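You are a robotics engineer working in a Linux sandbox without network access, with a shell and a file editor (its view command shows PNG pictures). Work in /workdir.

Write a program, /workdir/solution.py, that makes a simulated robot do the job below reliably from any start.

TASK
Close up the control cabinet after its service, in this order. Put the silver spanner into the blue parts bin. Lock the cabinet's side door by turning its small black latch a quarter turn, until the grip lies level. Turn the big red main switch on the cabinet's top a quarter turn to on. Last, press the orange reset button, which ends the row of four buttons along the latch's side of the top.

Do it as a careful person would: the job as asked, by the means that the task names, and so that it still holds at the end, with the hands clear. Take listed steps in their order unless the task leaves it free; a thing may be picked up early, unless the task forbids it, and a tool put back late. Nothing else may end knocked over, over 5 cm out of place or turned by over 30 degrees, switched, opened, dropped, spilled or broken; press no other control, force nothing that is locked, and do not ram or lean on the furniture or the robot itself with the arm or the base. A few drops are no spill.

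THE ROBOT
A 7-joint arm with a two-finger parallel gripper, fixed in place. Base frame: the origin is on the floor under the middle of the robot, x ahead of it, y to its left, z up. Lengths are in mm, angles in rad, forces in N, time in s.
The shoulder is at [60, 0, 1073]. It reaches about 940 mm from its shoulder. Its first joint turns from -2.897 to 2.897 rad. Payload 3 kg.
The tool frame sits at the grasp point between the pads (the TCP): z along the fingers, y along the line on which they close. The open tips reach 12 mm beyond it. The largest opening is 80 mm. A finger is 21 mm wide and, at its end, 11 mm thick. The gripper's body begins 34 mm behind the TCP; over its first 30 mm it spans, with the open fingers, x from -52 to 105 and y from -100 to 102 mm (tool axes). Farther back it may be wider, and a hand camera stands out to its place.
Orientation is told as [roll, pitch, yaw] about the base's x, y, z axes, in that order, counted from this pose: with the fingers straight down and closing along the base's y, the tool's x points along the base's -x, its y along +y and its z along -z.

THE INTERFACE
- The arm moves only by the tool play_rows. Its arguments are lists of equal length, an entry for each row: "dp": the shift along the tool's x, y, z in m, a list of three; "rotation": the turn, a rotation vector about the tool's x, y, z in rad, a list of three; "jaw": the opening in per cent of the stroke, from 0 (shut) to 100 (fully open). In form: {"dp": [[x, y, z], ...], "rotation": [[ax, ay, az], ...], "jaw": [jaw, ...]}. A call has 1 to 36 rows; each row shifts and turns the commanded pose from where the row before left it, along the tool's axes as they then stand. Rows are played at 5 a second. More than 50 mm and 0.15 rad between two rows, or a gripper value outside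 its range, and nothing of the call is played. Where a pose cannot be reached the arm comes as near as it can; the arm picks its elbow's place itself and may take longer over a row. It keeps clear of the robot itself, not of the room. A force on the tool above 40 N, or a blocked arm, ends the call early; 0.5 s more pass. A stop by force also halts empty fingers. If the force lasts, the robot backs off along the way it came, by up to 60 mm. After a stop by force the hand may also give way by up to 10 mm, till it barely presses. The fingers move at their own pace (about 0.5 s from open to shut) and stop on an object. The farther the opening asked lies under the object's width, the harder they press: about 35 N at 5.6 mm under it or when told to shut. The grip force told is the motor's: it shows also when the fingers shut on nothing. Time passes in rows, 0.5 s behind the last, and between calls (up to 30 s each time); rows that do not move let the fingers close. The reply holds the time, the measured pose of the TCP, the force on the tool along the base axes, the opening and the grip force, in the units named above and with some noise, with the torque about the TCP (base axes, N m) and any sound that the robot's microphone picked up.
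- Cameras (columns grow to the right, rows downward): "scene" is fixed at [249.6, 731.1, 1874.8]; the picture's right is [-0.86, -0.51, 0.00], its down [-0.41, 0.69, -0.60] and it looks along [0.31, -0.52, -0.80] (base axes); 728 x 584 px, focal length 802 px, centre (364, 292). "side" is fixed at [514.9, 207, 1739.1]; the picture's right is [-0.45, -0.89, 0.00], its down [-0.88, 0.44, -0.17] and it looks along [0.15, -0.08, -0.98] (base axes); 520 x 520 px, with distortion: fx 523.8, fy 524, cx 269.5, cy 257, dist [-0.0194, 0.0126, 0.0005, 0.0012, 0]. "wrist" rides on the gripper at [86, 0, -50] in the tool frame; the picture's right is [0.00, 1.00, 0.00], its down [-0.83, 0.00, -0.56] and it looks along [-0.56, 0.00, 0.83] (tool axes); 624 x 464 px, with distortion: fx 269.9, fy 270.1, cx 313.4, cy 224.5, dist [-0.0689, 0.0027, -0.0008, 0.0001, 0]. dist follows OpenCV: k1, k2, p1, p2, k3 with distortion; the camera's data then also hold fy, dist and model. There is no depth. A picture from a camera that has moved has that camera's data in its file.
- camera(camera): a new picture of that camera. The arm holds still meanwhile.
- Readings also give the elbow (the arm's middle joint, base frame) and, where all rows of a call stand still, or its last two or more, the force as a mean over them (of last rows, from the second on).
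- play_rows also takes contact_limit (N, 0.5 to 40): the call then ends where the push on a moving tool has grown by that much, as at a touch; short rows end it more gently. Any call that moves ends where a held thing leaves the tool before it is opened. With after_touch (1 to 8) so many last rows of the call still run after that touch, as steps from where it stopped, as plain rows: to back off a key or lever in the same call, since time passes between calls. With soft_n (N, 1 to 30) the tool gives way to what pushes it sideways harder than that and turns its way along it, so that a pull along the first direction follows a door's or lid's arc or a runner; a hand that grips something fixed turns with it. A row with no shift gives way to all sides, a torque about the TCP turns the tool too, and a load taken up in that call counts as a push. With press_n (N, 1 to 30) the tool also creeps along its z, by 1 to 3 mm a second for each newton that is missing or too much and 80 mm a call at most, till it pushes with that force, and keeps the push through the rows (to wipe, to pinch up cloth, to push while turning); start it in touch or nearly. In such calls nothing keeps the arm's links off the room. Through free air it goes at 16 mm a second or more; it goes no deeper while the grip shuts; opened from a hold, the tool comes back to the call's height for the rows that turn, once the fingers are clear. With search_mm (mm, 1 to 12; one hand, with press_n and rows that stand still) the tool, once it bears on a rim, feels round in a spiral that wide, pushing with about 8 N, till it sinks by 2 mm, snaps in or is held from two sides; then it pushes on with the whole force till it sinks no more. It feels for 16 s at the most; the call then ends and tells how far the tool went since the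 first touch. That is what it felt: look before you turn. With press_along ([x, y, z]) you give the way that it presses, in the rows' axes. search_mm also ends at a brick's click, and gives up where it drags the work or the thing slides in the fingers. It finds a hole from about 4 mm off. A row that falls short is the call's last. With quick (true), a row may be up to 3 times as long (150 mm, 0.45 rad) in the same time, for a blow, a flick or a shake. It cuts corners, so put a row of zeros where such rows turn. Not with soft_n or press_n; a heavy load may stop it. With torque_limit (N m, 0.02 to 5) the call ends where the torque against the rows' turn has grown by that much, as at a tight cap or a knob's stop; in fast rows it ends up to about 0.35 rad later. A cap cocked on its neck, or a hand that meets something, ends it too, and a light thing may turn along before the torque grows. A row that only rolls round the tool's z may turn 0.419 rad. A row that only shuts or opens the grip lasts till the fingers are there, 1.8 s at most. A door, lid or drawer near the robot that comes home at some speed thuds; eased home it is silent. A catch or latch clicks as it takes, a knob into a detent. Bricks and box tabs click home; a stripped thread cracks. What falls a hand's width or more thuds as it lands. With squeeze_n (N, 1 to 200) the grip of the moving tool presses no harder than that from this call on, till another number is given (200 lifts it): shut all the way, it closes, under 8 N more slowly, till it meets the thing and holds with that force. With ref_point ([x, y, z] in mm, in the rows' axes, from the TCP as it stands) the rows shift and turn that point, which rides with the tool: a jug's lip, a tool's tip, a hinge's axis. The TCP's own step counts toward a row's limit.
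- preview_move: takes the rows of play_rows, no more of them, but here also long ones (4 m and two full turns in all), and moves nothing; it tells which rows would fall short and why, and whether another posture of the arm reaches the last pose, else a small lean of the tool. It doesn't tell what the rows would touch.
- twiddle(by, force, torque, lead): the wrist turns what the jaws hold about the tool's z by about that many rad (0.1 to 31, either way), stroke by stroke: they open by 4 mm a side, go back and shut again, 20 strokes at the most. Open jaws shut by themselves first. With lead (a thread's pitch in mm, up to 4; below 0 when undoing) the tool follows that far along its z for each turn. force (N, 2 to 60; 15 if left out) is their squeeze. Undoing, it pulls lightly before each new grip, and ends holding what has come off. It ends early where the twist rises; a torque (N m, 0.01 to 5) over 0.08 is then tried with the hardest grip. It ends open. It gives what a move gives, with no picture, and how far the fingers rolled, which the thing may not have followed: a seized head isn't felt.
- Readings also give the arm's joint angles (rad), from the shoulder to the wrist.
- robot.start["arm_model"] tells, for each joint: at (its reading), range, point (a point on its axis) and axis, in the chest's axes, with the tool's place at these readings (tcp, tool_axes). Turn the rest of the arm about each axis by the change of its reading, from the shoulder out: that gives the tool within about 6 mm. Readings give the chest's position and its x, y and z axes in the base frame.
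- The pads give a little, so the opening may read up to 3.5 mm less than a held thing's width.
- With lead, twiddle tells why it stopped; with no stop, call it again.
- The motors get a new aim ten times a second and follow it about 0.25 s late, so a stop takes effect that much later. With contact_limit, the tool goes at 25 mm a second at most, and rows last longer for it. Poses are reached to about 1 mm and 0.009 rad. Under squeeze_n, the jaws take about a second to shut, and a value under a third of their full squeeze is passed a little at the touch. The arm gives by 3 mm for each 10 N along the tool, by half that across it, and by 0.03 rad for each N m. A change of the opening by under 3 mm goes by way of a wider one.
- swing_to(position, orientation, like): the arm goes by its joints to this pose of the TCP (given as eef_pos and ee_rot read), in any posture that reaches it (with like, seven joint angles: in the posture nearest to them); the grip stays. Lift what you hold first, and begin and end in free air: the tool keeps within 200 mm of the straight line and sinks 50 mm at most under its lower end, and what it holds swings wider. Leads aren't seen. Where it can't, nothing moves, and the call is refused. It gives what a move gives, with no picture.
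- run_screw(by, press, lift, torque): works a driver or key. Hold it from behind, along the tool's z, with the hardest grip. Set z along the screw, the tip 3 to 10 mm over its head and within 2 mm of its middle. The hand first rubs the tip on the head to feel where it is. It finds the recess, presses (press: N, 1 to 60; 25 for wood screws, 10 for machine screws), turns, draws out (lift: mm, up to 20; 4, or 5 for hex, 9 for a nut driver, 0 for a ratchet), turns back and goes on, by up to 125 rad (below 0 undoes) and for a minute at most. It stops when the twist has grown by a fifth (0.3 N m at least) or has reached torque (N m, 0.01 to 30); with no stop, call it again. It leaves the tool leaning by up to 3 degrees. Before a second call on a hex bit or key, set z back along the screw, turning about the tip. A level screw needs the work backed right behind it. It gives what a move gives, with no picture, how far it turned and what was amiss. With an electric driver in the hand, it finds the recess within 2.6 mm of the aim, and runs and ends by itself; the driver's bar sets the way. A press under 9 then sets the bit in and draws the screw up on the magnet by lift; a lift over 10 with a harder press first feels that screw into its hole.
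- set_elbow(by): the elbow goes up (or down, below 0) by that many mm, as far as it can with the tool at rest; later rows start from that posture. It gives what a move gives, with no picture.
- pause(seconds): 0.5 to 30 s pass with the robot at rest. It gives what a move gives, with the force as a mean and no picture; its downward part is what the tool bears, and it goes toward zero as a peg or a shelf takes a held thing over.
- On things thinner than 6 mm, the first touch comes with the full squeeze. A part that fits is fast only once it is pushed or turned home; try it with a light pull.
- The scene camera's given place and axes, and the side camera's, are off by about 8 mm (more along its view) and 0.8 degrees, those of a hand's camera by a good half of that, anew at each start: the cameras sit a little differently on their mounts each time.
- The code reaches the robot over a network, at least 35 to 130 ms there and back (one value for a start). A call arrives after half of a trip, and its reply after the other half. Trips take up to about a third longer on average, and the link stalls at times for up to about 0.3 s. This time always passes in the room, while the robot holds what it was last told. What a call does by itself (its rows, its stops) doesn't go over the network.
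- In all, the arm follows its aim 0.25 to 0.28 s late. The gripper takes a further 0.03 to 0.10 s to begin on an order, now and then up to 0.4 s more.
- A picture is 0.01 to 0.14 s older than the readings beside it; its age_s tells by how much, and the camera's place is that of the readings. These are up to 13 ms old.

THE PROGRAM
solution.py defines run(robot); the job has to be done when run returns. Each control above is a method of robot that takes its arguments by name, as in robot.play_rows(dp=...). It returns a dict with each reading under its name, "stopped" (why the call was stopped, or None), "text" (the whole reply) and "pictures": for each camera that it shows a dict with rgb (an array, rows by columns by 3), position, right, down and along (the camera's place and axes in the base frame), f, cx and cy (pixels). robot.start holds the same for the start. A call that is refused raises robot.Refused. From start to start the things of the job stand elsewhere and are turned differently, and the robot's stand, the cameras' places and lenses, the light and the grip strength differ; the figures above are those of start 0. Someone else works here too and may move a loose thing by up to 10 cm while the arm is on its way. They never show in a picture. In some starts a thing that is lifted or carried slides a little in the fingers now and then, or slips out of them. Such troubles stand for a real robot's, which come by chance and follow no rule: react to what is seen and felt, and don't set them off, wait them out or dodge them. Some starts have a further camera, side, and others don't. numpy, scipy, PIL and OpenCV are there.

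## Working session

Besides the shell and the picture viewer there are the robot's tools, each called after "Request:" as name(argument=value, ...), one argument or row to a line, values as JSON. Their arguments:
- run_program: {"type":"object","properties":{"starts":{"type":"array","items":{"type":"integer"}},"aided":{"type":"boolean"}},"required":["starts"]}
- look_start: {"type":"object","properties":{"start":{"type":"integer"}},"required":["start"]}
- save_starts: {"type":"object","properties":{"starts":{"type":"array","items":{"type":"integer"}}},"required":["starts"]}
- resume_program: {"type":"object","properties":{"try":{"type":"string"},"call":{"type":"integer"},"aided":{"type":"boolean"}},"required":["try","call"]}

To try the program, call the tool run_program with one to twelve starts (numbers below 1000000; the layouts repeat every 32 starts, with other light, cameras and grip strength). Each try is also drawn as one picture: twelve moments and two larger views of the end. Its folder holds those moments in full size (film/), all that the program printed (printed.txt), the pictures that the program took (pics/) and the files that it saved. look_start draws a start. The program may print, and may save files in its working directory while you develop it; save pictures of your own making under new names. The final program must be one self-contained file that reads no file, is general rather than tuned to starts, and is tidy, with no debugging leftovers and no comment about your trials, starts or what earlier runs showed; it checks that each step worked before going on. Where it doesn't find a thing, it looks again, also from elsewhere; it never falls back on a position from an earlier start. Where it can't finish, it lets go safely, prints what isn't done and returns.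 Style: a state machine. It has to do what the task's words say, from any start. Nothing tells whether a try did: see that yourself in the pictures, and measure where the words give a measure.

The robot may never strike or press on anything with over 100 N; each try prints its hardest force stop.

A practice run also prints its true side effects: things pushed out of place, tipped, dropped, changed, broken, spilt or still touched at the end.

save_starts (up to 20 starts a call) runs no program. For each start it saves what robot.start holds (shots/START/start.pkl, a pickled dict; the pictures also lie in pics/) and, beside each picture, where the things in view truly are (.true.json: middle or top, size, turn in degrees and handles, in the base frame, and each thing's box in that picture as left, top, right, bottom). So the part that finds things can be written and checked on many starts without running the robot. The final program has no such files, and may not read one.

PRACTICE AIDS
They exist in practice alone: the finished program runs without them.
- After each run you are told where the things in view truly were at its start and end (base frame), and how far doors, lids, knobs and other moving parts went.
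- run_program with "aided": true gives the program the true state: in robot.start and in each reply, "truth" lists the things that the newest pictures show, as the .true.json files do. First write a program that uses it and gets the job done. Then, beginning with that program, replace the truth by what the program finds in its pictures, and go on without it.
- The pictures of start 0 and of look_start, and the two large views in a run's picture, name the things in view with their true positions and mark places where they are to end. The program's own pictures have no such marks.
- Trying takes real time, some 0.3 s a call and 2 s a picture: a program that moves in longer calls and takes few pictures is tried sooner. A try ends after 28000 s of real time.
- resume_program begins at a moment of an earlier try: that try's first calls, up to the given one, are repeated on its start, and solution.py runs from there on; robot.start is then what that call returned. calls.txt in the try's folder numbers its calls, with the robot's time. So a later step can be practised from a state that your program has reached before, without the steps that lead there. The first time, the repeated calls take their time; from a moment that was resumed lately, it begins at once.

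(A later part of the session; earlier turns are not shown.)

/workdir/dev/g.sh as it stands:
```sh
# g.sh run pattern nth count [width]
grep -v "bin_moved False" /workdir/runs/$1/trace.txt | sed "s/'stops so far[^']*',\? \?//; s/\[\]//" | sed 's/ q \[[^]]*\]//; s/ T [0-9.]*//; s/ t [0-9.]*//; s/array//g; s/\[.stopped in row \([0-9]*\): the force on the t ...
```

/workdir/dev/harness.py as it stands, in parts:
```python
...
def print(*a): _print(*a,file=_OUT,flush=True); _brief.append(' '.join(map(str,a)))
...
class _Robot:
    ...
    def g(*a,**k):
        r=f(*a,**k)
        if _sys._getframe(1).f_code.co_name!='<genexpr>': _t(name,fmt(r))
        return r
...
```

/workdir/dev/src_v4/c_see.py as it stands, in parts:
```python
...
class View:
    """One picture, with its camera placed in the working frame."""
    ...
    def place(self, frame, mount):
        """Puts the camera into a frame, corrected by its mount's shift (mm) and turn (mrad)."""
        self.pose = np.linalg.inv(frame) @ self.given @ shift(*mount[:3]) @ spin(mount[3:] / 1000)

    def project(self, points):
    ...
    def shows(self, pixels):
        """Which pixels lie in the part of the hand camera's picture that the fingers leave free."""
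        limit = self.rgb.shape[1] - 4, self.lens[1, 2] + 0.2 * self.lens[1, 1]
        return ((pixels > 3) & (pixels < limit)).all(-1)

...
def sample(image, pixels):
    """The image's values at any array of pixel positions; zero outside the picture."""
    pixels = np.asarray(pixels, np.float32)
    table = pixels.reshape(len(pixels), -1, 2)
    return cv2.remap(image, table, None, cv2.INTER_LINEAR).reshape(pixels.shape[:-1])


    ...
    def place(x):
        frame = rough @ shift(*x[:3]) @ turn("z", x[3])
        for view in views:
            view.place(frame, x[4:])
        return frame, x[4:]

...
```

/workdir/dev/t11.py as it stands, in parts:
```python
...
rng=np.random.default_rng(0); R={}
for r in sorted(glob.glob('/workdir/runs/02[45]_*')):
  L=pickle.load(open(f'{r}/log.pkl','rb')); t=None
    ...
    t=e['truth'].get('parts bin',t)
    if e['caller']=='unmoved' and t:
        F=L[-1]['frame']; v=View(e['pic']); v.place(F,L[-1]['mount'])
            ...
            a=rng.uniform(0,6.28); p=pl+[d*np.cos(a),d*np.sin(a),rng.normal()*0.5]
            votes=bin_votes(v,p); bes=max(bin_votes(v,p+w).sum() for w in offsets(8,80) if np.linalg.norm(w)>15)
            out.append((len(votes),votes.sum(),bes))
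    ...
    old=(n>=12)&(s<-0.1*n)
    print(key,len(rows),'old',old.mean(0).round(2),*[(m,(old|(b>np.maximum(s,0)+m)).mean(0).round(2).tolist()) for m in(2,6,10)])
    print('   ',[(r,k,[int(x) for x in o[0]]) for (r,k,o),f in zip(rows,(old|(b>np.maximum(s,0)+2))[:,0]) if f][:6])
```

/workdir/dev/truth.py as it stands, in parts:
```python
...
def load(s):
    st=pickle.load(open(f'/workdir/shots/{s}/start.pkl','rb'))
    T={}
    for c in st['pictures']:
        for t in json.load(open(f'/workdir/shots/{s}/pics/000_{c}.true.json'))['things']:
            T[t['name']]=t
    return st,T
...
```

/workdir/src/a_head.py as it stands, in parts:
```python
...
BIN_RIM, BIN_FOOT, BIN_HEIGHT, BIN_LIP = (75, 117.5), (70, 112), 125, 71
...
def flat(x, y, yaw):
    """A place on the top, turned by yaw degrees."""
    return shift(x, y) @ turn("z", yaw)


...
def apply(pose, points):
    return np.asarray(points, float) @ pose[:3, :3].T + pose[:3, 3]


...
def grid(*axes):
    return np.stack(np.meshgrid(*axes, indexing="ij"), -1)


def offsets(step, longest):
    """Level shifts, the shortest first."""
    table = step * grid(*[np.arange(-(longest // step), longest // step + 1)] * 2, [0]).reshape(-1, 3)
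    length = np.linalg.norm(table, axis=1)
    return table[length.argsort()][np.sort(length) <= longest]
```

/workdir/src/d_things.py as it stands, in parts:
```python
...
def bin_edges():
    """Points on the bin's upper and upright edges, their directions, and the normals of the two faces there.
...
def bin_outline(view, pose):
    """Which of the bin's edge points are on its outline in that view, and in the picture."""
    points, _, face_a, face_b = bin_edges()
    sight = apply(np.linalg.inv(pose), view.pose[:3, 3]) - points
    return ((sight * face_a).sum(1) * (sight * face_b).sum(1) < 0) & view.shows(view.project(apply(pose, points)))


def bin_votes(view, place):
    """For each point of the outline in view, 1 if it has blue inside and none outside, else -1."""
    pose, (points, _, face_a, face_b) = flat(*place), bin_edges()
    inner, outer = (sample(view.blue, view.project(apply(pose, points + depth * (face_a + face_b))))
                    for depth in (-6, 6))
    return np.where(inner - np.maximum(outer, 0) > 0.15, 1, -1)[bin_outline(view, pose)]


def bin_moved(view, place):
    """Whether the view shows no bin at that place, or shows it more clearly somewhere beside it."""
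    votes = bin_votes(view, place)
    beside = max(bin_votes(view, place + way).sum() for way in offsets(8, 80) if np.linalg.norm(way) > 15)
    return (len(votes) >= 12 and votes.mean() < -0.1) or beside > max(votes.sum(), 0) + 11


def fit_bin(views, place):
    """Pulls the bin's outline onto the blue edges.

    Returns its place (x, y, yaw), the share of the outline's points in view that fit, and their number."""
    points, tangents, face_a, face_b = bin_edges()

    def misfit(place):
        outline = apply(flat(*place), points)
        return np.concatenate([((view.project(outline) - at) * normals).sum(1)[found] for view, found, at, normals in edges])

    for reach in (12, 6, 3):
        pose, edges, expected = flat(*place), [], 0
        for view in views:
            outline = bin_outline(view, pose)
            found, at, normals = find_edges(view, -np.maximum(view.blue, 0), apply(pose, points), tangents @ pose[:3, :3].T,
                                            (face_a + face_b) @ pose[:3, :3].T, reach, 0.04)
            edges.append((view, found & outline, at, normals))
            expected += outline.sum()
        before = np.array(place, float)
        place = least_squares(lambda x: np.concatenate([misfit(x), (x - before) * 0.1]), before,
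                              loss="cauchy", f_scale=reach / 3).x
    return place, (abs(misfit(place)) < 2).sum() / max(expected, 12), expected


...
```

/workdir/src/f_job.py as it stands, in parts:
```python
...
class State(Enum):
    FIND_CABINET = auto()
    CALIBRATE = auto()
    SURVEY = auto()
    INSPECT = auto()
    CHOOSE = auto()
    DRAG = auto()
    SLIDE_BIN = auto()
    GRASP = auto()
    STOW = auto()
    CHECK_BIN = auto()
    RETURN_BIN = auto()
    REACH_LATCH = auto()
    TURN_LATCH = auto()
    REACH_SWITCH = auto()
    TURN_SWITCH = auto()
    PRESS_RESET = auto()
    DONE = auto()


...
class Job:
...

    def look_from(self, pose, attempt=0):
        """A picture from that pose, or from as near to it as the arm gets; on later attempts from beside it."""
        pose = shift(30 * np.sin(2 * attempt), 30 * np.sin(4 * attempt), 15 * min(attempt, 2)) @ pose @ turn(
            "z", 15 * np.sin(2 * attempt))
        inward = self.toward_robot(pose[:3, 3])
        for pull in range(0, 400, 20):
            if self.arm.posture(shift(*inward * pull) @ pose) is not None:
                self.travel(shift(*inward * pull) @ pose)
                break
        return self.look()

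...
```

Request:
run_program(
  starts=[10,11,15,16,17,18,21,23,25,3],
  aided=true,
)

```text
start 10: the program ran to its end; ended at 279 s after 154 calls; force stops 1, the hardest at 40 N; side effects: spanner on the floor; picture: runs/029_start10/film.png
truly, at the start (base frame, mm): spanner middle [750.0, -51.0, 734.0], turned -9.0 degrees; parts bin middle [915.0, 33.0, 792.0], turned -135.0 degrees; cabinet latch middle [498.0, -90.0, 602.0], turned to 0.0 degrees (shut 0.0, open 90.0); main switch middle [623.0, -177.0, 753.0], turned to 0.0 degrees (shut 0.0, open 90.0); reset button middle [530.0, -137.0, 743.0], slid to -0.0 (shut 0.0, open 4.0)
truly, at the end (base frame, mm): spanner middle [924.0, -382.0, 4.0], turned -146.0 degrees; parts bin middle [915.0, 33.0, 792.0], turned -135.0 degrees; cabinet latch middle [498.0, -90.0, 602.0], turned to 0.0 degrees (shut 0.0, open 90.0); main switch middle [623.0, -177.0, 753.0], turned to 0.0 degrees (shut 0.0, open 90.0); reset button middle [530.0, -137.0, 743.0], slid to -0.0 (shut 0.0, open 4.0); lift up button middle [767.0, -169.0, 738.0], slid to -0.0 (shut 0.0, open 4.0); top column stage middle [1092.0, 286.0, 903.0], slid to -0.0 (shut -125.0, open 125.0); belt start button middle [632.0, -35.0, 738.0], slid to -0.0 (shut 0.0, open 4.0); lift down button middle [731.0, -205.0, 738.0], slid to -0.0 (shut 0.0, open 4.0); belt back button middle [597.0, -70.0, 738.0], slid to -0.0 (shut 0.0, open 4.0); vacuum off button middle [696.0, -240.0, 738.0], slid to -0.0 (shut 0.0, open 4.0)
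truly, parts that move: cabinet latch turns from 0 (shut) to 90 (open) degrees: 0 at the start, 0 to 0 on the way, 0 at the end; main switch turns from 0 (shut) to 90 (open) degrees: 0 at the start, 0 to 0 on the way, 0 at the end; reset button slides from 0 (shut) to 4 (open) mm: -0 at the start, -0 to -0 on the way, -0 at the end; belt stop button slides from 0 (shut) to 4 (open) mm: -0 at the start, -0 to -0 on the way, -0 at the end; vacuum off button slides from 0 (shut) to 4 (open) mm: -0 at the start, -0 to -0 on the way, -0 at the end; vacuum on button slides from 0 (shut) to 4 (open) mm: -0 at the start, -0 to -0 on the way, -0 at the end; belt back button slides from 0 (shut) to 4 (open) mm: -0 at the start, -0 to -0 on the way, -0 at the end; lift down button slides from 0 (shut) to 4 (open) mm: -0 at the start, -0 to -0 on the way, -0 at the end
.. GRASP [ner65] SURVEY CHOOSE DRAG [ner11] SURVEY CHOOSE GRASP STOW [ner155] THUD <u0.17 [160.  -2.   4.] tilt 1> SURVEY CHOOSE DRAG [ner29] SURVEY CHOOSE GRASP STOW [ner321] [ner660] THUD <u0.59 [ 280.  308. -726.] tilt 1> The cabinet is closed up.

start 11: the program ran to its end; ended at 443 s after 218 calls; force stops 0; side effects: none; picture: runs/029_start11/film.png
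truly, at the start (base frame, mm): spanner middle [784.0, -68.0, 734.0], turned -50.0 degrees; parts bin middle [928.0, 65.0, 792.0], turned -143.0 degrees; cabinet latch middle [498.0, -90.0, 602.0], turned to 0.0 degrees (shut 0.0, open 90.0); main switch middle [623.0, -177.0, 753.0], turned to 0.0 degrees (shut 0.0, open 90.0); reset button middle [530.0, -137.0, 743.0], slid to -0.0 (shut 0.0, open 4.0)
truly, at the end (base frame, mm): spanner middle [910.0, 42.0, 738.0], turned -35.0 degrees; parts bin middle [928.0, 65.0, 792.0], turned -143.0 degrees; cabinet latch middle [498.0, -90.0, 602.0], turned to 0.0 degrees (shut 0.0, open 90.0); main switch middle [623.0, -177.0, 753.0], turned to 0.0 degrees (shut 0.0, open 90.0); reset button middle [530.0, -137.0, 743.0], slid to -0.0 (shut 0.0, open 4.0); top column stage middle [1092.0, 285.0, 903.0], slid to -0.0 (shut -125.0, open 125.0); belt start button middle [632.0, -35.0, 738.0], slid to -0.0 (shut 0.0, open 4.0); lift up button middle [767.0, -170.0, 738.0], slid to -0.0 (shut 0.0, open 4.0); belt back button middle [597.0, -71.0, 738.0], slid to -0.0 (shut 0.0, open 4.0); lift down button middle [731.0, -205.0, 738.0], slid to -0.0 (shut 0.0, open 4.0)
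truly, parts that move: cabinet latch turns from 0 (shut) to 90 (open) degrees: 0 at the start, 0 to 0 on the way, 0 at the end; main switch turns from 0 (shut) to 90 (open) degrees: 0 at the start, 0 to 0 on the way, 0 at the end; reset button slides from 0 (shut) to 4 (open) mm: -0 at the start, -0 to -0 on the way, -0 at the end; vacuum off button slides from 0 (shut) to 4 (open) mm: -0 at the start, -0 to -0 on the way, -0 at the end; vacuum on button slides from 0 (shut) to 4 (open) mm: -0 at the start, -0 to -0 on the way, -0 at the end; lift down button slides from 0 (shut) to 4 (open) mm: -0 at the start, -0 to -0 on the way, -0 at the end; belt stop button slides from 0 (shut) to 4 (open) mm: -0 at the start, -0 to -0 on the way, -0 at the end; belt back button slides from 0 (shut) to 4 (open) mm: -0 at the start, -0 to -0 on the way, -0 at the end
.. GRASP STOW [ner155] THUD <u0.25 [151.  18.   3.] tilt 1> SURVEY CHOOSE DRAG [ner40] SURVEY CHOOSE GRASP STOW [ner157] THUD <u0.36 [116.  10.   3.] tilt 1> SURVEY CHOOSE DRAG SURVEY CHOOSE DRAG [ner66] SURVEY CHOOSE DRAG [ner8] SURVEY CHOOSE GRASP STOW [ner185] <u0.82 [28.  9.  7.] tilt 1> The cabinet is closed up.

start 15: the program ran to its end; ended at 469 s after 241 calls; force stops 0; side effects: none; picture: runs/029_start15/film.png
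truly, at the start (base frame, mm): spanner middle [615.0, 499.0, 734.0], turned 51.0 degrees; parts bin middle [570.0, 700.0, 792.0], turned -90.0 degrees; cabinet latch middle [416.0, 288.0, 602.0], turned to 0.0 degrees (shut 0.0, open 90.0); main switch middle [566.0, 315.0, 753.0], turned to 0.0 degrees (shut 0.0, open 90.0); reset button middle [472.0, 278.0, 743.0], slid to -0.0 (shut 0.0, open 4.0); belt stop button middle [472.0, 322.0, 738.0], slid to -0.0 (shut 0.0, open 4.0); belt back button middle [472.0, 372.0, 738.0], slid to -0.0 (shut 0.0, open 4.0)
truly, at the end (base frame, mm): spanner middle [570.0, 670.0, 738.0], turned 15.0 degrees; parts bin middle [570.0, 700.0, 792.0], turned -90.0 degrees; cabinet latch middle [416.0, 288.0, 602.0], turned to 0.0 degrees (shut 0.0, open 90.0); main switch middle [566.0, 315.0, 753.0], turned to 0.0 degrees (shut 0.0, open 90.0); reset button middle [472.0, 278.0, 743.0], slid to -0.0 (shut 0.0, open 4.0); top column stage middle [571.0, 974.0, 903.0], slid to -0.0 (shut -125.0, open 125.0); belt start button middle [472.0, 422.0, 738.0], slid to -0.0 (shut 0.0, open 4.0); lift up button middle [662.0, 422.0, 738.0], slid to -0.0 (shut 0.0, open 4.0); belt back button middle [472.0, 372.0, 738.0], slid to -0.0 (shut 0.0, open 4.0); lift down button middle [662.0, 372.0, 738.0], slid to -0.0 (shut 0.0, open 4.0)
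truly, parts that move: cabinet latch turns from 0 (shut) to 90 (open) degrees: 0 at the start, 0 to 0 on the way, 0 at the end; main switch turns from 0 (shut) to 90 (open) degrees: 0 at the start, 0 to 0 on the way, 0 at the end; reset button slides from 0 (shut) to 4 (open) mm: -0 at the start, -0 to -0 on the way, -0 at the end; belt stop button slides from 0 (shut) to 4 (open) mm: -0 at the start, -0 to -0 on the way, -0 at the end; belt back button slides from 0 (shut) to 4 (open) mm: -0 at the start, -0 to -0 on the way, -0 at the end; vacuum off button slides from 0 (shut) to 4 (open) mm: -0 at the start, -0 to -0 on the way, -0 at the end; vacuum on button slides from 0 (shut) to 4 (open) mm: -0 at the start, -0 to -0 on the way, -0 at the end; lift down button slides from 0 (shut) to 4 (open) mm: -0 at the start, -0 to -0 on the way, -0 at the end
.. GRASP [ner77] SURVEY CHOOSE DRAG [ner28] SURVEY CHOOSE GRASP STOW [ner159] <u0.35 [112.  21.   5.] tilt 179> SURVEY CHOOSE DRAG [ner65] SURVEY CHOOSE DRAG [ner18] SURVEY CHOOSE GRASP STOW [ner157] THUD <u0.42 [118.   3.   5.] tilt 179> SURVEY CHOOSE DRAG [ner72] SURVEY CHOOSE GRASP STOW [ner168] <u0.81 [30.  1.  9.] tilt 179> The cabinet is closed up.

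start 16: the program ran to its end; ended at 66 s after 40 calls; force stops 0; side effects: none; picture: runs/029_start16/film.png
truly, at the start (base frame, mm): spanner middle [622.0, 400.0, 734.0], turned 83.0 degrees; parts bin middle [660.0, 657.0, 792.0], turned 10.0 degrees; cabinet latch middle [516.0, 188.0, 602.0], turned to 0.0 degrees (shut 0.0, open 90.0); main switch middle [666.0, 215.0, 753.0], turned to 0.0 degrees (shut 0.0, open 90.0); reset button middle [572.0, 178.0, 743.0], slid to -0.0 (shut 0.0, open 4.0)
truly, at the end (base frame, mm): spanner middle [641.0, 477.0, 772.0], turned 78.0 degrees; parts bin middle [660.0, 657.0, 792.0], turned 10.0 degrees; cabinet latch middle [516.0, 188.0, 602.0], turned to 0.0 degrees (shut 0.0, open 90.0); main switch middle [666.0, 215.0, 753.0], turned to 0.0 degrees (shut 0.0, open 90.0); reset button middle [572.0, 178.0, 743.0], slid to -0.0 (shut 0.0, open 4.0); top column stage middle [671.0, 874.0, 903.0], slid to -0.0 (shut -125.0, open 125.0); belt start button middle [572.0, 322.0, 738.0], slid to -0.0 (shut 0.0, open 4.0)
truly, parts that move: cabinet latch turns from 0 (shut) to 90 (open) degrees: 0 at the start, 0 to 0 on the way, 0 at the end; main switch turns from 0 (shut) to 90 (open) degrees: 0 at the start, 0 to 0 on the way, 0 at the end; reset button slides from 0 (shut) to 4 (open) mm: -0 at the start, -0 to -0 on the way, -0 at the end; vacuum off button slides from 0 (shut) to 4 (open) mm: -0 at the start, -0 to -0 on the way, -0 at the end; vacuum on button slides from 0 (shut) to 4 (open) mm: -0 at the start, -0 to -0 on the way, -0 at the end; lift down button slides from 0 (shut) to 4 (open) mm: -0 at the start, -0 to -0 on the way, -0 at the end; belt stop button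 slides from 0 (shut) to 4 (open) mm: -0 at the start, -0 to -0 on the way, -0 at the end; belt back button slides from 0 (shut) to 4 (open) mm: -0 at the start, -0 to -0 on the way, -0 at the end
.. GRASP STOW [ner123] <u0.43 [ -48. -174.   42.] tilt 27> The cabinet is closed up.

start 17: the program ran to its end; ended at 242 s after 127 calls; force stops 0; side effects: none; picture: runs/029_start17/film.png
truly, at the start (base frame, mm): spanner middle [510.0, -536.0, 734.0], turned -90.0 degrees; parts bin middle [715.0, -550.0, 792.0], turned -71.0 degrees; cabinet latch middle [288.0, -416.0, 602.0], turned to 0.0 degrees (shut 0.0, open 90.0); main switch middle [315.0, -566.0, 753.0], turned to 0.0 degrees (shut 0.0, open 90.0); reset button middle [278.0, -472.0, 743.0], slid to -0.0 (shut 0.0, open 4.0)
truly, at the end (base frame, mm): spanner middle [538.0, -620.0, 769.0], turned -152.0 degrees; parts bin middle [715.0, -550.0, 792.0], turned -71.0 degrees; cabinet latch middle [288.0, -416.0, 602.0], turned to 0.0 degrees (shut 0.0, open 90.0); main switch middle [315.0, -566.0, 753.0], turned to 0.0 degrees (shut 0.0, open 90.0); reset button middle [278.0, -472.0, 743.0], slid to -0.0 (shut 0.0, open 4.0); top column stage middle [974.0, -571.0, 903.0], slid to -0.0 (shut -125.0, open 125.0); belt start button middle [422.0, -472.0, 738.0], slid to -0.0 (shut 0.0, open 4.0); lift up button middle [422.0, -662.0, 738.0], slid to -0.0 (shut 0.0, open 4.0); belt back button middle [372.0, -472.0, 738.0], slid to -0.0 (shut 0.0, open 4.0)
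truly, parts that move: cabinet latch turns from 0 (shut) to 90 (open) degrees: 0 at the start, 0 to 0 on the way, 0 at the end; main switch turns from 0 (shut) to 90 (open) degrees: 0 at the start, 0 to 0 on the way, 0 at the end; reset button slides from 0 (shut) to 4 (open) mm: -0 at the start, -0 to -0 on the way, -0 at the end; vacuum off button slides from 0 (shut) to 4 (open) mm: -0 at the start, -0 to -0 on the way, -0 at the end; vacuum on button slides from 0 (shut) to 4 (open) mm: -0 at the start, -0 to -0 on the way, -0 at the end; lift down button slides from 0 (shut) to 4 (open) mm: -0 at the start, -0 to -0 on the way, -0 at the end; belt stop button slides from 0 (shut) to 4 (open) mm: -0 at the start, -0 to -0 on the way, -0 at the end; belt back button slides from 0 (shut) to 4 (open) mm: -0 at the start, -0 to -0 on the way, -0 at the end
.. DRAG [ner43] SURVEY CHOOSE GRASP STOW [ner204] <u0.40 [  -3. -260.    4.] tilt 1> SURVEY CHOOSE DRAG [ner20] SURVEY CHOOSE GRASP STOW [ner154] <u0.56 [   9. -190.   39.] tilt 155> The cabinet is closed up.

start 18: the program ran to its end; ended at 320 s after 185 calls; force stops 0; side effects: none; picture: runs/029_start18/film.png
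truly, at the start (base frame, mm): spanner middle [420.0, 623.0, 734.0], turned 0.0 degrees; parts bin middle [443.0, 832.0, 792.0], turned 50.0 degrees; cabinet latch middle [266.0, 438.0, 602.0], turned to 0.0 degrees (shut 0.0, open 90.0); main switch middle [416.0, 465.0, 753.0], turned to 0.0 degrees (shut 0.0, open 90.0); reset button middle [322.0, 428.0, 743.0], slid to -0.0 (shut 0.0, open 4.0)
truly, at the end (base frame, mm): spanner middle [416.0, 806.0, 738.0], turned -25.0 degrees; parts bin middle [443.0, 832.0, 792.0], turned 50.0 degrees; cabinet latch middle [266.0, 438.0, 602.0], turned to 0.0 degrees (shut 0.0, open 90.0); main switch middle [416.0, 465.0, 753.0], turned to 0.0 degrees (shut 0.0, open 90.0); reset button middle [322.0, 428.0, 743.0], slid to -0.0 (shut 0.0, open 4.0); top column stage middle [421.0, 1124.0, 903.0], slid to -0.0 (shut -125.0, open 125.0); belt start button middle [322.0, 572.0, 738.0], slid to -0.0 (shut 0.0, open 4.0); lift up button middle [512.0, 572.0, 738.0], slid to -0.0 (shut 0.0, open 4.0); belt back button middle [322.0, 522.0, 738.0], slid to -0.0 (shut 0.0, open 4.0); lift down button middle [512.0, 522.0, 738.0], slid to -0.0 (shut 0.0, open 4.0); belt stop button middle [322.0, 472.0, 738.0], slid to -0.0 (shut 0.0, open 4.0); vacuum off button middle [512.0, 472.0, 738.0], slid to -0.0 (shut 0.0, open 4.0)
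truly, parts that move: cabinet latch turns from 0 (shut) to 90 (open) degrees: 0 at the start, 0 to 0 on the way, 0 at the end; main switch turns from 0 (shut) to 90 (open) degrees: 0 at the start, 0 to 0 on the way, 0 at the end; reset button slides from 0 (shut) to 4 (open) mm: -0 at the start, -0 to -0 on the way, -0 at the end; belt stop button slides from 0 (shut) to 4 (open) mm: -0 at the start, -0 to -0 on the way, -0 at the end; belt back button slides from 0 (shut) to 4 (open) mm: -0 at the start, -0 to -0 on the way, -0 at the end; vacuum off button slides from 0 (shut) to 4 (open) mm: -0 at the start, -0 to -0 on the way, -0 at the end; vacuum on button slides from 0 (shut) to 4 (open) mm: -0 at the start, -0 to -0 on the way, -0 at the end; lift down button slides from 0 (shut) to 4 (open) mm: -0 at the start, -0 to -0 on the way, -0 at the end
.. GRASP STOW [ner156] THUD <u0.26 [-144.  -90.    4.] tilt 1> SURVEY CHOOSE DRAG [ner41] SURVEY CHOOSE GRASP SURVEY CHOOSE GRASP STOW [ner157] THUD <u0.37 [-131.  -55.    4.] tilt 1> SURVEY CHOOSE DRAG [ner56] SURVEY CHOOSE GRASP STOW [ner171] <u0.68 [-38.   4.   8.] tilt 1> The cabinet is closed up.

start 21: the program ran to its end; ended at 339 s after 181 calls; force stops 0; side effects: none; picture: runs/029_start21/film.png
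truly, at the start (base frame, mm): spanner middle [657.0, 387.0, 734.0], turned 33.0 degrees; parts bin middle [615.0, 652.0, 792.0], turned 12.0 degrees; cabinet latch middle [516.0, 188.0, 602.0], turned to 0.0 degrees (shut 0.0, open 90.0); main switch middle [666.0, 215.0, 753.0], turned to 0.0 degrees (shut 0.0, open 90.0); reset button middle [572.0, 178.0, 743.0], slid to -0.0 (shut 0.0, open 4.0)
truly, at the end (base frame, mm): spanner middle [610.0, 649.0, 738.0], turned 67.0 degrees; parts bin middle [614.0, 652.0, 792.0], turned 12.0 degrees; cabinet latch middle [516.0, 188.0, 602.0], turned to 0.0 degrees (shut 0.0, open 90.0); main switch middle [666.0, 215.0, 753.0], turned to 0.0 degrees (shut 0.0, open 90.0); reset button middle [572.0, 178.0, 743.0], slid to -0.0 (shut 0.0, open 4.0); top column stage middle [671.0, 874.0, 903.0], slid to -0.0 (shut -125.0, open 125.0); belt start button middle [572.0, 322.0, 738.0], slid to -0.0 (shut 0.0, open 4.0)
truly, parts that move: cabinet latch turns from 0 (shut) to 90 (open) degrees: 0 at the start, 0 to 0 on the way, 0 at the end; main switch turns from 0 (shut) to 90 (open) degrees: 0 at the start, 0 to 0 on the way, 0 at the end; reset button slides from 0 (shut) to 4 (open) mm: -0 at the start, -0 to -0 on the way, -0 at the end; vacuum off button slides from 0 (shut) to 4 (open) mm: -0 at the start, -0 to -0 on the way, -0 at the end; vacuum on button slides from 0 (shut) to 4 (open) mm: -0 at the start, -0 to -0 on the way, -0 at the end; lift down button slides from 0 (shut) to 4 (open) mm: -0 at the start, -0 to -0 on the way, -0 at the end; belt stop button slides from 0 (shut) to 4 (open) mm: -0 at the start, -0 to -0 on the way, -0 at the end; belt back button slides from 0 (shut) to 4 (open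) mm: -0 at the start, -0 to -0 on the way, -0 at the end
.. GRASP SURVEY CHOOSE GRASP STOW [ner159] <u0.36 [ -19. -181.    4.] tilt 1> SURVEY CHOOSE DRAG [ner55] SURVEY CHOOSE GRASP STOW [ner157] <u0.39 [   1. -153.    4.] tilt 179> SURVEY CHOOSE DRAG [ner80] SURVEY CHOOSE GRASP STOW [ner207] THUD <u0.82 [-5. -2.  8.] tilt 179> The cabinet is closed up.

start 23: the program ran to its end; ended at 367 s after 210 calls; force stops 0; side effects: none; picture: runs/029_start23/film.png
truly, at the start (base frame, mm): spanner middle [724.0, 112.0, 734.0], turned 91.0 degrees; parts bin middle [899.0, 261.0, 792.0], turned 137.0 degrees; cabinet latch middle [498.0, 51.0, 602.0], turned to 0.0 degrees (shut 0.0, open 90.0); main switch middle [623.0, -36.0, 753.0], turned to 0.0 degrees (shut 0.0, open 90.0); reset button middle [530.0, 4.0, 743.0], slid to -0.0 (shut 0.0, open 4.0)
truly, at the end (base frame, mm): spanner middle [910.0, 309.0, 738.0], turned -117.0 degrees; parts bin middle [931.0, 294.0, 792.0], turned 135.0 degrees; cabinet latch middle [497.0, 51.0, 602.0], turned to 0.0 degrees (shut 0.0, open 90.0); main switch middle [623.0, -36.0, 753.0], turned to 0.0 degrees (shut 0.0, open 90.0); reset button middle [530.0, 4.0, 743.0], slid to -0.0 (shut 0.0, open 4.0); top column stage middle [1092.0, 427.0, 903.0], slid to -0.0 (shut -125.0, open 125.0); belt start button middle [632.0, 106.0, 738.0], slid to -0.0 (shut 0.0, open 4.0); lift up button middle [767.0, -28.0, 738.0], slid to -0.0 (shut 0.0, open 4.0)
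truly, parts that move: cabinet latch turns from 0 (shut) to 90 (open) degrees: 0 at the start, 0 to 0 on the way, 0 at the end; main switch turns from 0 (shut) to 90 (open) degrees: 0 at the start, 0 to 0 on the way, 0 at the end; reset button slides from 0 (shut) to 4 (open) mm: -0 at the start, -0 to -0 on the way, -0 at the end; vacuum off button slides from 0 (shut) to 4 (open) mm: -0 at the start, -0 to -0 on the way, -0 at the end; vacuum on button slides from 0 (shut) to 4 (open) mm: -0 at the start, -0 to -0 on the way, -0 at the end; belt stop button slides from 0 (shut) to 4 (open) mm: -0 at the start, -0 to -0 on the way, -0 at the end; lift down button slides from 0 (shut) to 4 (open) mm: -0 at the start, -0 to -0 on the way, -0 at the end; belt back button slides from 0 (shut) to 4 (open) mm: -0 at the start, -0 to -0 on the way, -0 at the end
.. GRASP STOW [ner161] <u0.23 [ 68. 167.   3.] tilt 179> SURVEY CHOOSE DRAG [ner85] SURVEY CHOOSE GRASP STOW [ner161] [bin76] <u0.36 [ 41. 199.   3.] tilt 1> SURVEY CHOOSE SLIDE_BIN [bin120] SURVEY CHOOSE GRASP STOW <u0.79 [ 36. 249.   3.] tilt 1> SURVEY CHOOSE GRASP STOW [ner214] <u0.82 [26.  2.  7.] tilt 1> The cabinet is closed up.

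start 25: the program ran to its end; ended at 458 s after 237 calls; force stops 0; side effects: none; picture: runs/029_start25/film.png
truly, at the start (base frame, mm): spanner middle [750.0, 183.0, 734.0], turned -45.0 degrees; parts bin middle [863.0, 297.0, 792.0], turned -135.0 degrees; cabinet latch middle [462.0, 157.0, 602.0], turned to 0.0 degrees (shut 0.0, open 90.0); main switch middle [588.0, 70.0, 753.0], turned to 0.0 degrees (shut 0.0, open 90.0); reset button middle [495.0, 111.0, 743.0], slid to -0.0 (shut 0.0, open 4.0); vacuum on button middle [629.0, -24.0, 743.0], slid to -0.0 (shut 0.0, open 4.0)
truly, at the end (base frame, mm): spanner middle [804.0, 251.0, 857.0], turned -33.0 degrees; parts bin middle [863.0, 297.0, 792.0], turned -135.0 degrees; cabinet latch middle [462.0, 157.0, 602.0], turned to 0.0 degrees (shut 0.0, open 90.0); main switch middle [588.0, 70.0, 753.0], turned to 0.0 degrees (shut 0.0, open 90.0); reset button middle [495.0, 111.0, 743.0], slid to -0.0 (shut 0.0, open 4.0); lift up button middle [731.0, 78.0, 738.0], slid to -0.0 (shut 0.0, open 4.0); belt start button middle [597.0, 212.0, 738.0], slid to -0.0 (shut 0.0, open 4.0); top column stage middle [1057.0, 533.0, 903.0], slid to -0.0 (shut -125.0, open 125.0); lift down button middle [696.0, 43.0, 738.0], slid to -0.0 (shut 0.0, open 4.0); belt back button middle [561.0, 177.0, 738.0], slid to -0.0 (shut 0.0, open 4.0); vacuum off button middle [660.0, 7.0, 738.0], slid to -0.0 (shut 0.0, open 4.0); belt stop button middle [526.0, 142.0, 738.0], slid to -0.0 (shut 0.0, open 4.0)
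truly, parts that move: cabinet latch turns from 0 (shut) to 90 (open) degrees: 0 at the start, 0 to 0 on the way, 0 at the end; main switch turns from 0 (shut) to 90 (open) degrees: 0 at the start, 0 to 0 on the way, 0 at the end; reset button slides from 0 (shut) to 4 (open) mm: -0 at the start, -0 to -0 on the way, -0 at the end; vacuum on button slides from 0 (shut) to 4 (open) mm: -0 at the start, -0 to -0 on the way, -0 at the end; belt stop button slides from 0 (shut) to 4 (open) mm: -0 at the start, -0 to -0 on the way, -0 at the end; belt back button slides from 0 (shut) to 4 (open) mm: -0 at the start, -0 to -0 on the way, -0 at the end; vacuum off button slides from 0 (shut) to 4 (open) mm: -0 at the start, -0 to -0 on the way, -0 at the end; lift down button slides from 0 (shut) to 4 (open) mm: -0 at the start, -0 to -0 on the way, -0 at the end
.. DRAG [ner35] SURVEY CHOOSE GRASP STOW [ner154] THUD <u0.39 [121.   3.   4.] tilt 1> SURVEY CHOOSE DRAG [ner68] SURVEY CHOOSE DRAG [ner64] SURVEY CHOOSE GRASP STOW THUD <u0.54 [195. -63.   4.] tilt 1> SURVEY CHOOSE GRASP [ner58] SURVEY CHOOSE DRAG [ner28] SURVEY CHOOSE GRASP STOW [ner34] <u0.62 [ 75.  -7. 127.] tilt 3> The cabinet is closed up.

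start 3: the program ran to its end; ended at 691 s after 354 calls; force stops 1, the hardest at 40 N; side effects: parts bin was pushed out of place; picture: runs/029_start3/film.png
truly, at the start (base frame, mm): spanner middle [167.0, 752.0, 734.0], turned -97.0 degrees; parts bin middle [13.0, 885.0, 792.0], turned 111.0 degrees; cabinet latch middle [232.0, 498.0, 602.0], turned to 0.0 degrees (shut 0.0, open 90.0); main switch middle [319.0, 623.0, 753.0], turned to 0.0 degrees (shut 0.0, open 90.0); reset button middle [279.0, 530.0, 743.0], slid to -0.0 (shut 0.0, open 4.0)
truly, at the end (base frame, mm): spanner middle [106.0, 920.0, 738.0], turned 7.0 degrees; parts bin middle [107.0, 918.0, 792.0], turned 112.0 degrees; cabinet latch middle [232.0, 498.0, 602.0], turned to 0.0 degrees (shut 0.0, open 90.0); main switch middle [319.0, 623.0, 753.0], turned to 0.0 degrees (shut 0.0, open 90.0); reset button middle [279.0, 530.0, 743.0], slid to -0.0 (shut 0.0, open 4.0); top column stage middle [-144.0, 1092.0, 903.0], slid to -0.0 (shut -125.0, open 125.0); lift up button middle [311.0, 767.0, 738.0], slid to -0.0 (shut 0.0, open 4.0); belt start button middle [177.0, 632.0, 738.0], slid to -0.0 (shut 0.0, open 4.0); lift down button middle [346.0, 731.0, 738.0], slid to -0.0 (shut 0.0, open 4.0); belt back button middle [212.0, 597.0, 738.0], slid to -0.0 (shut 0.0, open 4.0)
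truly, parts that move: cabinet latch turns from 0 (shut) to 90 (open) degrees: 0 at the start, 0 to 0 on the way, 0 at the end; main switch turns from 0 (shut) to 90 (open) degrees: 0 at the start, 0 to 0 on the way, 0 at the end; reset button slides from 0 (shut) to 4 (open) mm: -0 at the start, -0 to -0 on the way, -0 at the end; vacuum off button slides from 0 (shut) to 4 (open) mm: -0 at the start, -0 to -0 on the way, -0 at the end; belt stop button slides from 0 (shut) to 4 (open) mm: -0 at the start, -0 to -0 on the way, -0 at the end; vacuum on button slides from 0 (shut) to 4 (open) mm: -0 at the start, -0 to -0 on the way, -0 at the end; lift down button slides from 0 (shut) to 4 (open) mm: -0 at the start, -0 to -0 on the way, -0 at the end; belt back button slides from 0 (shut) to 4 (open) mm: -0 at the start, -0 to -0 on the way, -0 at the end
.. GRASP STOW [ner174] [ner8] <u0.38 [-125.   30.    2.] tilt 180> SURVEY CHOOSE DRAG [ner76] SURVEY CHOOSE DRAG SURVEY CHOOSE DRAG SURVEY CHOOSE DRAG [ner15] SURVEY CHOOSE GRASP STOW [ner158] <u0.44 [-112.  -24.    4.] tilt 179> SURVEY CHOOSE SLIDE_BIN SURVEY CHOOSE SLIDE_BIN [bin102] SURVEY CHOOSE DRAG SURVEY CHOOSE DRAG [ner93] SURVEY CHOOSE GRASP STOW [ner202] <u0.72 [-152.  -30.    4.] tilt 179> SURVEY CHOOSE GRASP STOW [ner209] <u0.80 [ 2. -0.  8.] tilt 1> The cabinet is closed up.
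```

```bash
cd /workdir && for s in 10 3; do echo == $s; sh dev/g.sh 029_start$s ^CHOOSE 1 2000 230 | grep -B4 -A1 "limit at 40" | cut -c1-190; done; echo; grep -c "bin_moved True" runs/029*/trace.txt | tr '\n' ' ' | sed 's/runs.029_//g; s/.trace.txt//g'; cat > dev/nd.sh <<'E'
# blocks of DRAG/GRASP/SLIDE_BIN that had no effect
for r in "$@"; do sh /workdir/dev/g.sh $r ^CHOOSE 1 3000 200 | awk -v r=$r 'function fl(){ if(n && b!~/MOVED/ && b!~/squeeze/) print "== " r "\n" b; b=""; n=0} /plan_for/{fl(); b=$0; n=1; next} /^SURVEY|^STOW/{fl()} n && !/^[A-Z]/{b=b "\n" $0}' | cut -c1-165; done
E
echo; sh dev/nd.sh 029_start11 029_start3 029_start18 029_start21
```

```text
== 10
 find_spanner (([ 0. , 180. , 35.5]), 4.0, 0.76, 1.0)
 play_ 6 {'cl': 5} [ -1.8 177. 72.2] F [0.6, -0.5, -0.7] open 30.2 
 find_spanner (([ 1., 180., 35.]), 4.0, 0.87, 0.83)
 play_ 3 {'cl': 5} [ -2.7 177.1 20.6] F [0.4, -1.0, 0.0] open 30.2 MOVED spanner [ 24. -60. 0.]
 play_ 11 {'cl': 3} [ -1.8 177.4 13.3] F [0.5, 0.5, 0.1] open 30.2 ['stopped in row 10: the force on the tool passed its limit at 40 N (the readings are from after the stop)] 
 pic 8 ('spanner', ([ 58., 155., 4., 34., 1.])) ('parts bin', ([ 55., 356., 62., -90., 0.]))
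== 3
 play_ 5 {'cl': 5} [-78.9 271.8 83.3] F [-0.3, 0.8, -0.1] open 0.0 G 23.8 
 find_spanner (([-109. , 301. , 316.5]), 4.0, 0.79, 0.77)
 play_ 3 {'cl': 5} [-78.8 272.7 31.7] F [0.4, 0.7, -0.4] open 0.0 G 23.6 
 play_ 16 {'cl': 3} [-78.8 272.3 16.6] F [0.3, -0.2, 0.1] open 0.0 G 24.8 TOUCH16 
 play_ 29 {'press_n': 6} [-30.4 207.2 17.2] F [1.2, 0.9, 1.7] open 0.1 ['stopped in row 18: the force on the tool passed its limit at 40 N (the readings are from after the stop)] MOVED spann
 play_ 9 [-32.2 209.4 213.3] F [0.5, -0.1, 0.0] open 0.1 

start10:0 start11:0 start15:0 start16:0 start17:0 start18:1 start21:1 start23:0 start25:0 start3:2 
== 029_start11
 plan_for ('DRAG', ([ 5.91, 270.99, 21.76]), ([ 0.09, 0.76, -0.64]), ([ 0, -70, 0]))
 find_spanner (([ 30., 266., 350.]), 4.0, 0.0, 0.0)
 play_ 5 {'cl': 5} [ 5.8 269.8 87.6] F [-0.2, -0.2, 0.1] open 0.0 G 17.0 
 find_spanner (([ 30., 266., 350.]), 4.0, 0.0, 0.0)
 play_ 3 {'cl': 5} [ 4.7 268.8 35.2] F [-0.4, -0.4, -0.8] open 0.0 G 17.2 
 play_ 2 {'cl': 5} [ 6.4 271.4 34.4] F [0.0, 1.1, -0.3] open 0.0 G 17.1 
 play_ 16 {'cl': 3} [ 8. 272.5 21.5] F [0.5, 0.2, 0.4] open 0.0 G 17.3 TOUCH14 
 play_ 15 {'press_n': 6} [ 7. 204.4 15.1] F [5.5, 2.7, 5.4] open 0.0 G 17.4 
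 play_ 9 [ 8.3 203.4 211.5] F [0.0, 0.3, 0.1] open 0.0 G 17.0 
== 029_start3
 plan_for ('DRAG', ([-89., 229., 18.]), ([ 0., 0., -1.]), ([ 60, -40, 0]))
 find_spanner (([-88. , 229. , 345.5]), 4.0, 0.74, 0.8)
 play_ 5 {'cl': 5} [-87.8 227.6 83.3] F [-1.1, 0.1, -0.2] open 0.1 
 find_spanner (([-89. , 229. , 344.5]), 4.0, 0.71, 0.76)
 play_ 3 {'cl': 5} [-89.3 227.8 31.1] F [0.1, 0.0, -0.6] open 0.1 
 play_ 16 {'cl': 3} [-88.6 228.8 16.5] F [-0.5, -0.9, -0.5] open 0.1 TOUCH16 
 play_ 16 {'press_n': 6} [-28.8 189.3 11.9] F [-1.8, -2.5, 4.7] open 0.1 
 play_ 10 [-28.6 188.4 213.6] F [0.1, 0.0, 0.3] open 0.1 
== 029_start3
 plan_for ('DRAG', ([-86., 229., 18.]), ([ 0., 0., -1.]), ([ 50, -40, 0]))
 find_spanner (([-86., 231., 347.]), 4.0, 0.65, 0.8)
 play_ 5 {'cl': 5} [-85.2 228.8 82.8] F [0.1, 0.0, -0.1] open 0.1 
 find_spanner (([-86., 230., 346.]), 4.0, 0.83, 0.8)
 play_ 3 {'cl': 5} [-85.7 228.2 30.2] F [0.3, 0.0, 0.2] open 0.1 
 play_ 16 {'cl': 3} [-86.3 229.1 16.4] F [0.5, 0.1, -0.1] open 0.0 TOUCH16 
 play_ 14 {'press_n': 6} [-37.6 190.5 11.8] F [-4.3, -4.1, 6.3] open 0.0 
 play_ 10 [-36.3 190.5 211.6] F [0.3, -0.7, -0.3] open 0.1 
== 029_start3
 plan_for ('SLIDE_BIN', ([-137.7 , 371.21, 121. ]), ([ 0.59, -0.25, -0.77]), ([ 90, -30, 0]))
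 play_ 2 {'cl': 5} [-137.4 370.8 205.8] F [0.0, 0.7, 0.0] open 39.8 
 play_ 3 {'cl': 5} [-137.4 372. 153.6] F [0.2, -0.5, 0.1] open 39.8 
 play_ 2 {'cl': 4} [-138.4 372.3 121.2] F [-0.1, -0.1, 0.3] open 39.8 
 bin_moved True
 play_ 5 [-137.4 370.6 215.2] F [-0.3, 0.0, -0.3] open 39.8 
== 029_start3
 plan_for ('DRAG', ([-122.29, 316.18, 21.76]), ([ 0.72, -0.26, -0.64]), ([ 10, -100, 0]))
 find_spanner (([-52. , 291. , 341.5]), 4.0, 0.84, 0.61)
 play_ 5 {'cl': 5} [-121.8 316.6 88.8] F [0.1, -0.2, -0.3] open 0.0 
 bin_moved True
 play_ 7 [-122.4 316.5 215.4] F [-0.4, -0.3, 0.7] open 0.0 
== 029_start18
 plan_for ('GRASP', ([-25.91, 169.73, 13.64]), ([ 0.17, -0.04, -0.98]), None)
 bin_moved True
== 029_start21
 plan_for ('GRASP', ([ -5.48, 175.63, 13.64]), ([-0.15, -0.09, -0.98]), None)
 pic 6 ('spanner', ([-10., 173., 4., 33., 1.])) ('parts bin', ([-52., 438., 62., 12., 0.]))
 bin_moved True
```

```bash
cd /workdir && cat > dev/t12.py <<'E'
import pickle,sys,glob,time
exec(''.join(open(f'/workdir/src/{f}.py').read() for f in('a_head','b_arm','c_see','d_things','e_plan')))
ims=[]
for r in sys.argv[1:]:
  L=pickle.load(open(f'/workdir/runs/{r}/log.pkl','rb')); tr=open(f'/workdir/runs/{r}/trace.txt').read().split('\n')
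  for i,l in enumerate(tr):
    if 'bin_moved True' in l:
        k=int(tr[i-1].split()[1]); e=L[k]; v=View(e['pic']); v.place(e['frame'],e['mount']); p=e['bin']
        votes=bin_votes(v,p); ws=[w for w in offsets(8,80) if np.linalg.norm(w)>15]; sc=[bin_votes(v,p+w).sum() for w in ws]; w=ws[np.argmax(sc)]
        print(r,k,len(votes),votes.sum(),max(sc),len(bin_votes(v,p+w)),w,tr[i-1][:150])
        im=v.rgb.copy(); pts=bin_edges()[0]
        for q,col in((p,(255,255,0)),(p+w,(255,0,0))):
            for px in v.project(apply(flat(*q),pts))[bin_outline(v,flat(*q))]: cv2.circle(im,tuple(px.astype(int)),2,col,-1)
        ims.append(im[:330])
ims=(ims+[ims[0]*0]*4)[:4]
cv2.imwrite('/workdir/dev/v.jpg',np.vstack([np.hstack(ims[i:i+2]) for i in(0,2)])[...,::-1])
E
OMP_NUM_THREADS=1 python dev/t12.py 029_start3 029_start18 029_start21
```

```text
029_start3 56 10 10 24 24 [-16   8   0]       pic 56 ('spanner', array([-53., 292.,   4., -20., 179.])) ('parts bin', array([-30., 404.,  63.,  66.,   0.]))
029_start3 71 5 -3 17 19 [-72  24   0]       pic 71 ('spanner', array([-53., 292.,   4., -20., 179.])) ('parts bin', array([ 59., 360.,  62.,  67.,   0.]))
029_start18 23 7 7 21 29 [-32 -48   0]       pic 23 ('spanner', array([-24., 170.,   4., -14.,   1.])) ('parts bin', array([ 26., 368.,  62.,  50.,   0.]))
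029_start21 6 2 2 20 20 [  0 -16   0]       pic 6 ('spanner', array([-10., 173.,   4.,  33.,   1.])) ('parts bin', array([-52., 438.,  62.,  12.,   0.]))
```

View /workdir/dev/v.jpg

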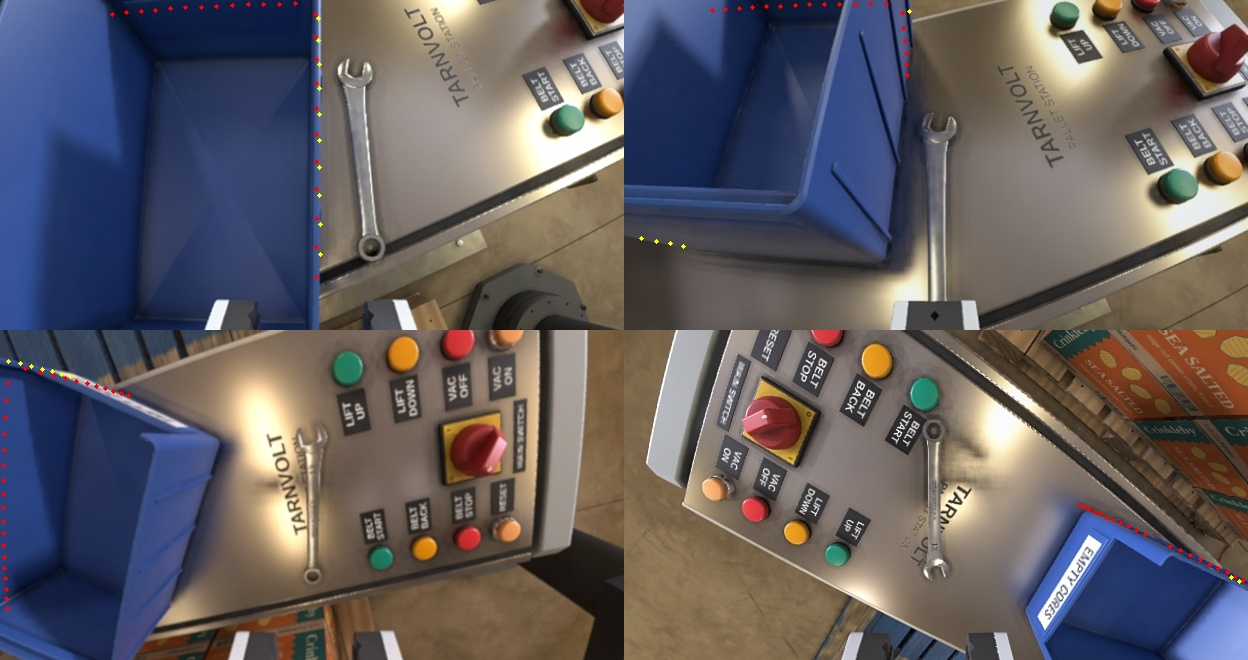

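```bash
cd /workdir && cat > dev/e4.py <<'E'
import sys; sys.path.insert(0,'dev'); from ed import *
cut(D,"def bin_votes(","def fit_bin(",'''def bin_votes(view, place):
    """For each point of the outline in view, 1 if it has blue inside and none outside, else -1."""
    pose, (points, _, face_a, face_b) = flat(*place), bin_edges()
    pixels = view.project(apply(pose, points + np.multiply.outer([-6, 6], face_a + face_b)))
    inner, outer = sample(view.blue, pixels)
    return np.where(inner - np.maximum(outer, 0) > 0.15, 1, -1)[bin_outline(view, pose) & view.shows(pixels).all(0)]


def bin_moved(view, place):
    """Whether the view shows no bin at that place, or a part of it missing there and all the clearer beside it."""
    votes = bin_votes(view, place)
    beside = (bin_votes(view, place + way).sum() for way in offsets(8, 80) if np.linalg.norm(way) > 15)
    return (len(votes) >= 12 and votes.mean() < -0.1) or ((votes < 0).sum() >= 4 and max(beside) > max(votes.sum(), 0) + 9)


''')
E
python dev/e4.py; python - <<'E'
s=open('/workdir/dev/t11.py').read()
s=s.replace("runs/02[45]_*","runs/02[4589]_*").replace("if e['caller']=='unmoved' and t:","if e['caller']=='unmoved' and t and (e['pose'][2,3]>100 or k%3==0):")
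s=s.replace("bes=max(bin_votes(v,p+w).sum() for w in offsets(8,80) if np.linalg.norm(w)>15)","bes=max(bin_votes(v,p+w).sum() for w in offsets(8,80) if np.linalg.norm(w)>15) if (votes<0).sum()>=4 else -99")
s=s.replace("(2,6,10)","(5,9,12)").replace("(s,0)+2","(s,0)+5")
open('/workdir/dev/t11.py','w').write(s)
E
time OMP_NUM_THREADS=1 python dev/t11.py
```

```text
('DRAG', 'hi') 56 old [0.   0.73 0.68] (5, [0.0, 0.91, 0.84]) (9, [0.0, 0.89, 0.82]) (12, [0.0, 0.84, 0.82])
    []
('GRASP', 'hi') 90 old [0.01 0.49 0.58] (5, [0.02, 0.76, 0.83]) (9, [0.01, 0.63, 0.76]) (12, [0.01, 0.58, 0.72])
    [('024_start29', 18, [17, -5, 14]), ('029_start21', 29, [11, 3, 9])]
('STOW', 'hi') 28 old [0.   0.68 0.93] (5, [0.07, 1.0, 1.0]) (9, [0.0, 0.96, 1.0]) (12, [0.0, 0.93, 1.0])
    [('/025_start4', 16, [50, 30, 37]), ('028_start14', 23, [54, 22, 29])]
('GRASP', 'lo') 43 old [0. 0. 0.] (5, [0.0, 0.0, 0.02]) (9, [0.0, 0.0, 0.0]) (12, [0.0, 0.0, 0.0])
    []
('SLIDE', 'hi') 48 old [0.   0.69 0.83] (5, [0.04, 0.96, 1.0]) (9, [0.02, 0.9, 0.98]) (12, [0.0, 0.88, 0.94])
    [('028_start20', 14, [21, 7, 17]), ('029_start23', 33, [26, 4, 11])]
('DRAG', 'lo') 10 old [0.  0.1 0.1] (5, [0.0, 0.1, 0.2]) (9, [0.0, 0.1, 0.2]) (12, [0.0, 0.1, 0.2])
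    []
('SLIDE', 'lo') 3 old [0.   0.33 0.  ] (5, [0.0, 0.67, 0.67]) (9, [0.0, 0.67, 0.33]) (12, [0.0, 0.33, 0.33])
    []
real	1m3.306s
user	1m0.343s
sys	0m2.750s
```

```bash
cd /workdir && cat > dev/t13.py <<'E'
import pickle,sys,glob,time
exec(''.join(open(f'/workdir/src/{f}.py').read() for f in('a_head','b_arm','c_see','d_things','e_plan')))
def sizes(view,bin_place,ext,lev=0.55):
    pose = flat(*bin_place)
    floor = grid(np.arange(-BIN_FOOT[0]-ext, BIN_FOOT[0]+ext), np.arange(-BIN_FOOT[1]-ext, BIN_FOOT[1]+ext), [8.0])[:, :, 0]
    eye = apply(np.linalg.inv(pose), view.pose[:3, 3])
    at_rim,at_lip = (floor + (eye - floor) * (h - 8) / (eye[2] - 8) for h in(BIN_HEIGHT,BIN_LIP))
    pixels = view.project(apply(pose, floor))
    inside = view.shows(pixels) & (abs(at_rim[..., :2]) < np.subtract(BIN_RIM, 4 if not ext else 6)).all(-1) & (at_lip[...,1]>6-BIN_FOOT[1])
    if not inside.any(): return 0
    blue = sample(view.blue, pixels)
    pale = (inside & (blue < lev * np.median(blue[inside]))).astype(np.uint8)
    contours, _ = cv2.findContours(cv2.morphologyEx(pale, cv2.MORPH_CLOSE, np.ones((7, 7))), cv2.RETR_EXTERNAL, cv2.CHAIN_APPROX_SIMPLE)
    s = [sorted(cv2.minAreaRect(contour)[1]) for contour in contours]
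    return int(max([l for w,l in s if 6<w<60]+[0]))
R={}
for r in sorted(glob.glob('/workdir/runs/02[2-589]_*')):
  L=pickle.load(open(f'{r}/log.pkl','rb')); T={}
  for k,e in enumerate(L):
    T.update(e['truth'])
    if (e['state']=='CHECK_BIN' or (e['state']=='STOW' and e['caller']=='look_from')) and 'parts bin' in e['truth'] and 'spanner' in T:
        F=L[-1]['frame']; v=View(e['pic']); v.place(F,L[-1]['mount']); t=T['parts bin']
        c=apply(np.linalg.inv(F),t['centre']); pl=np.array([c[0],c[1],t['yaw']-np.degrees(np.arctan2(F[1,0],F[0,0]))])
        s=apply(np.linalg.inv(F@flat(*pl)),T['spanner']['centre'])
        ins=(abs(s[:2])<BIN_FOOT).all() and 'spanner' in e['truth']
        key='flat' if ins and s[2]<20 else 'lean' if ins and s[2]<100 else 'out'
        pl=fit_bin([v],pl)[0]
        R.setdefault(key,[]).append((sizes(v,pl,0),sizes(v,pl,100),sizes(v,pl,100,0.65),r[-11:],k))
for key,rows in R.items():
    print(key,len(rows))
    for i in range(3): print('  ',[(x[i],)+x[3:] for x in sorted(rows,key=lambda x:x[i],reverse=key=='out')[:5]])
E
time OMP_NUM_THREADS=1 python dev/t13.py
```

```text
Traceback (most recent call last):
  File "/workdir/dev/t13.py", line 18, in <module>
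    L=pickle.load(open(f'{r}/log.pkl','rb')); T={}
                  ~~~~^^^^^^^^^^^^^^^^^^^^^
FileNotFoundError: [Errno 2] No such file or directory: '/workdir/runs/023_start14/log.pkl'

real	0m1.449s
user	0m1.085s
sys	0m0.328s
```

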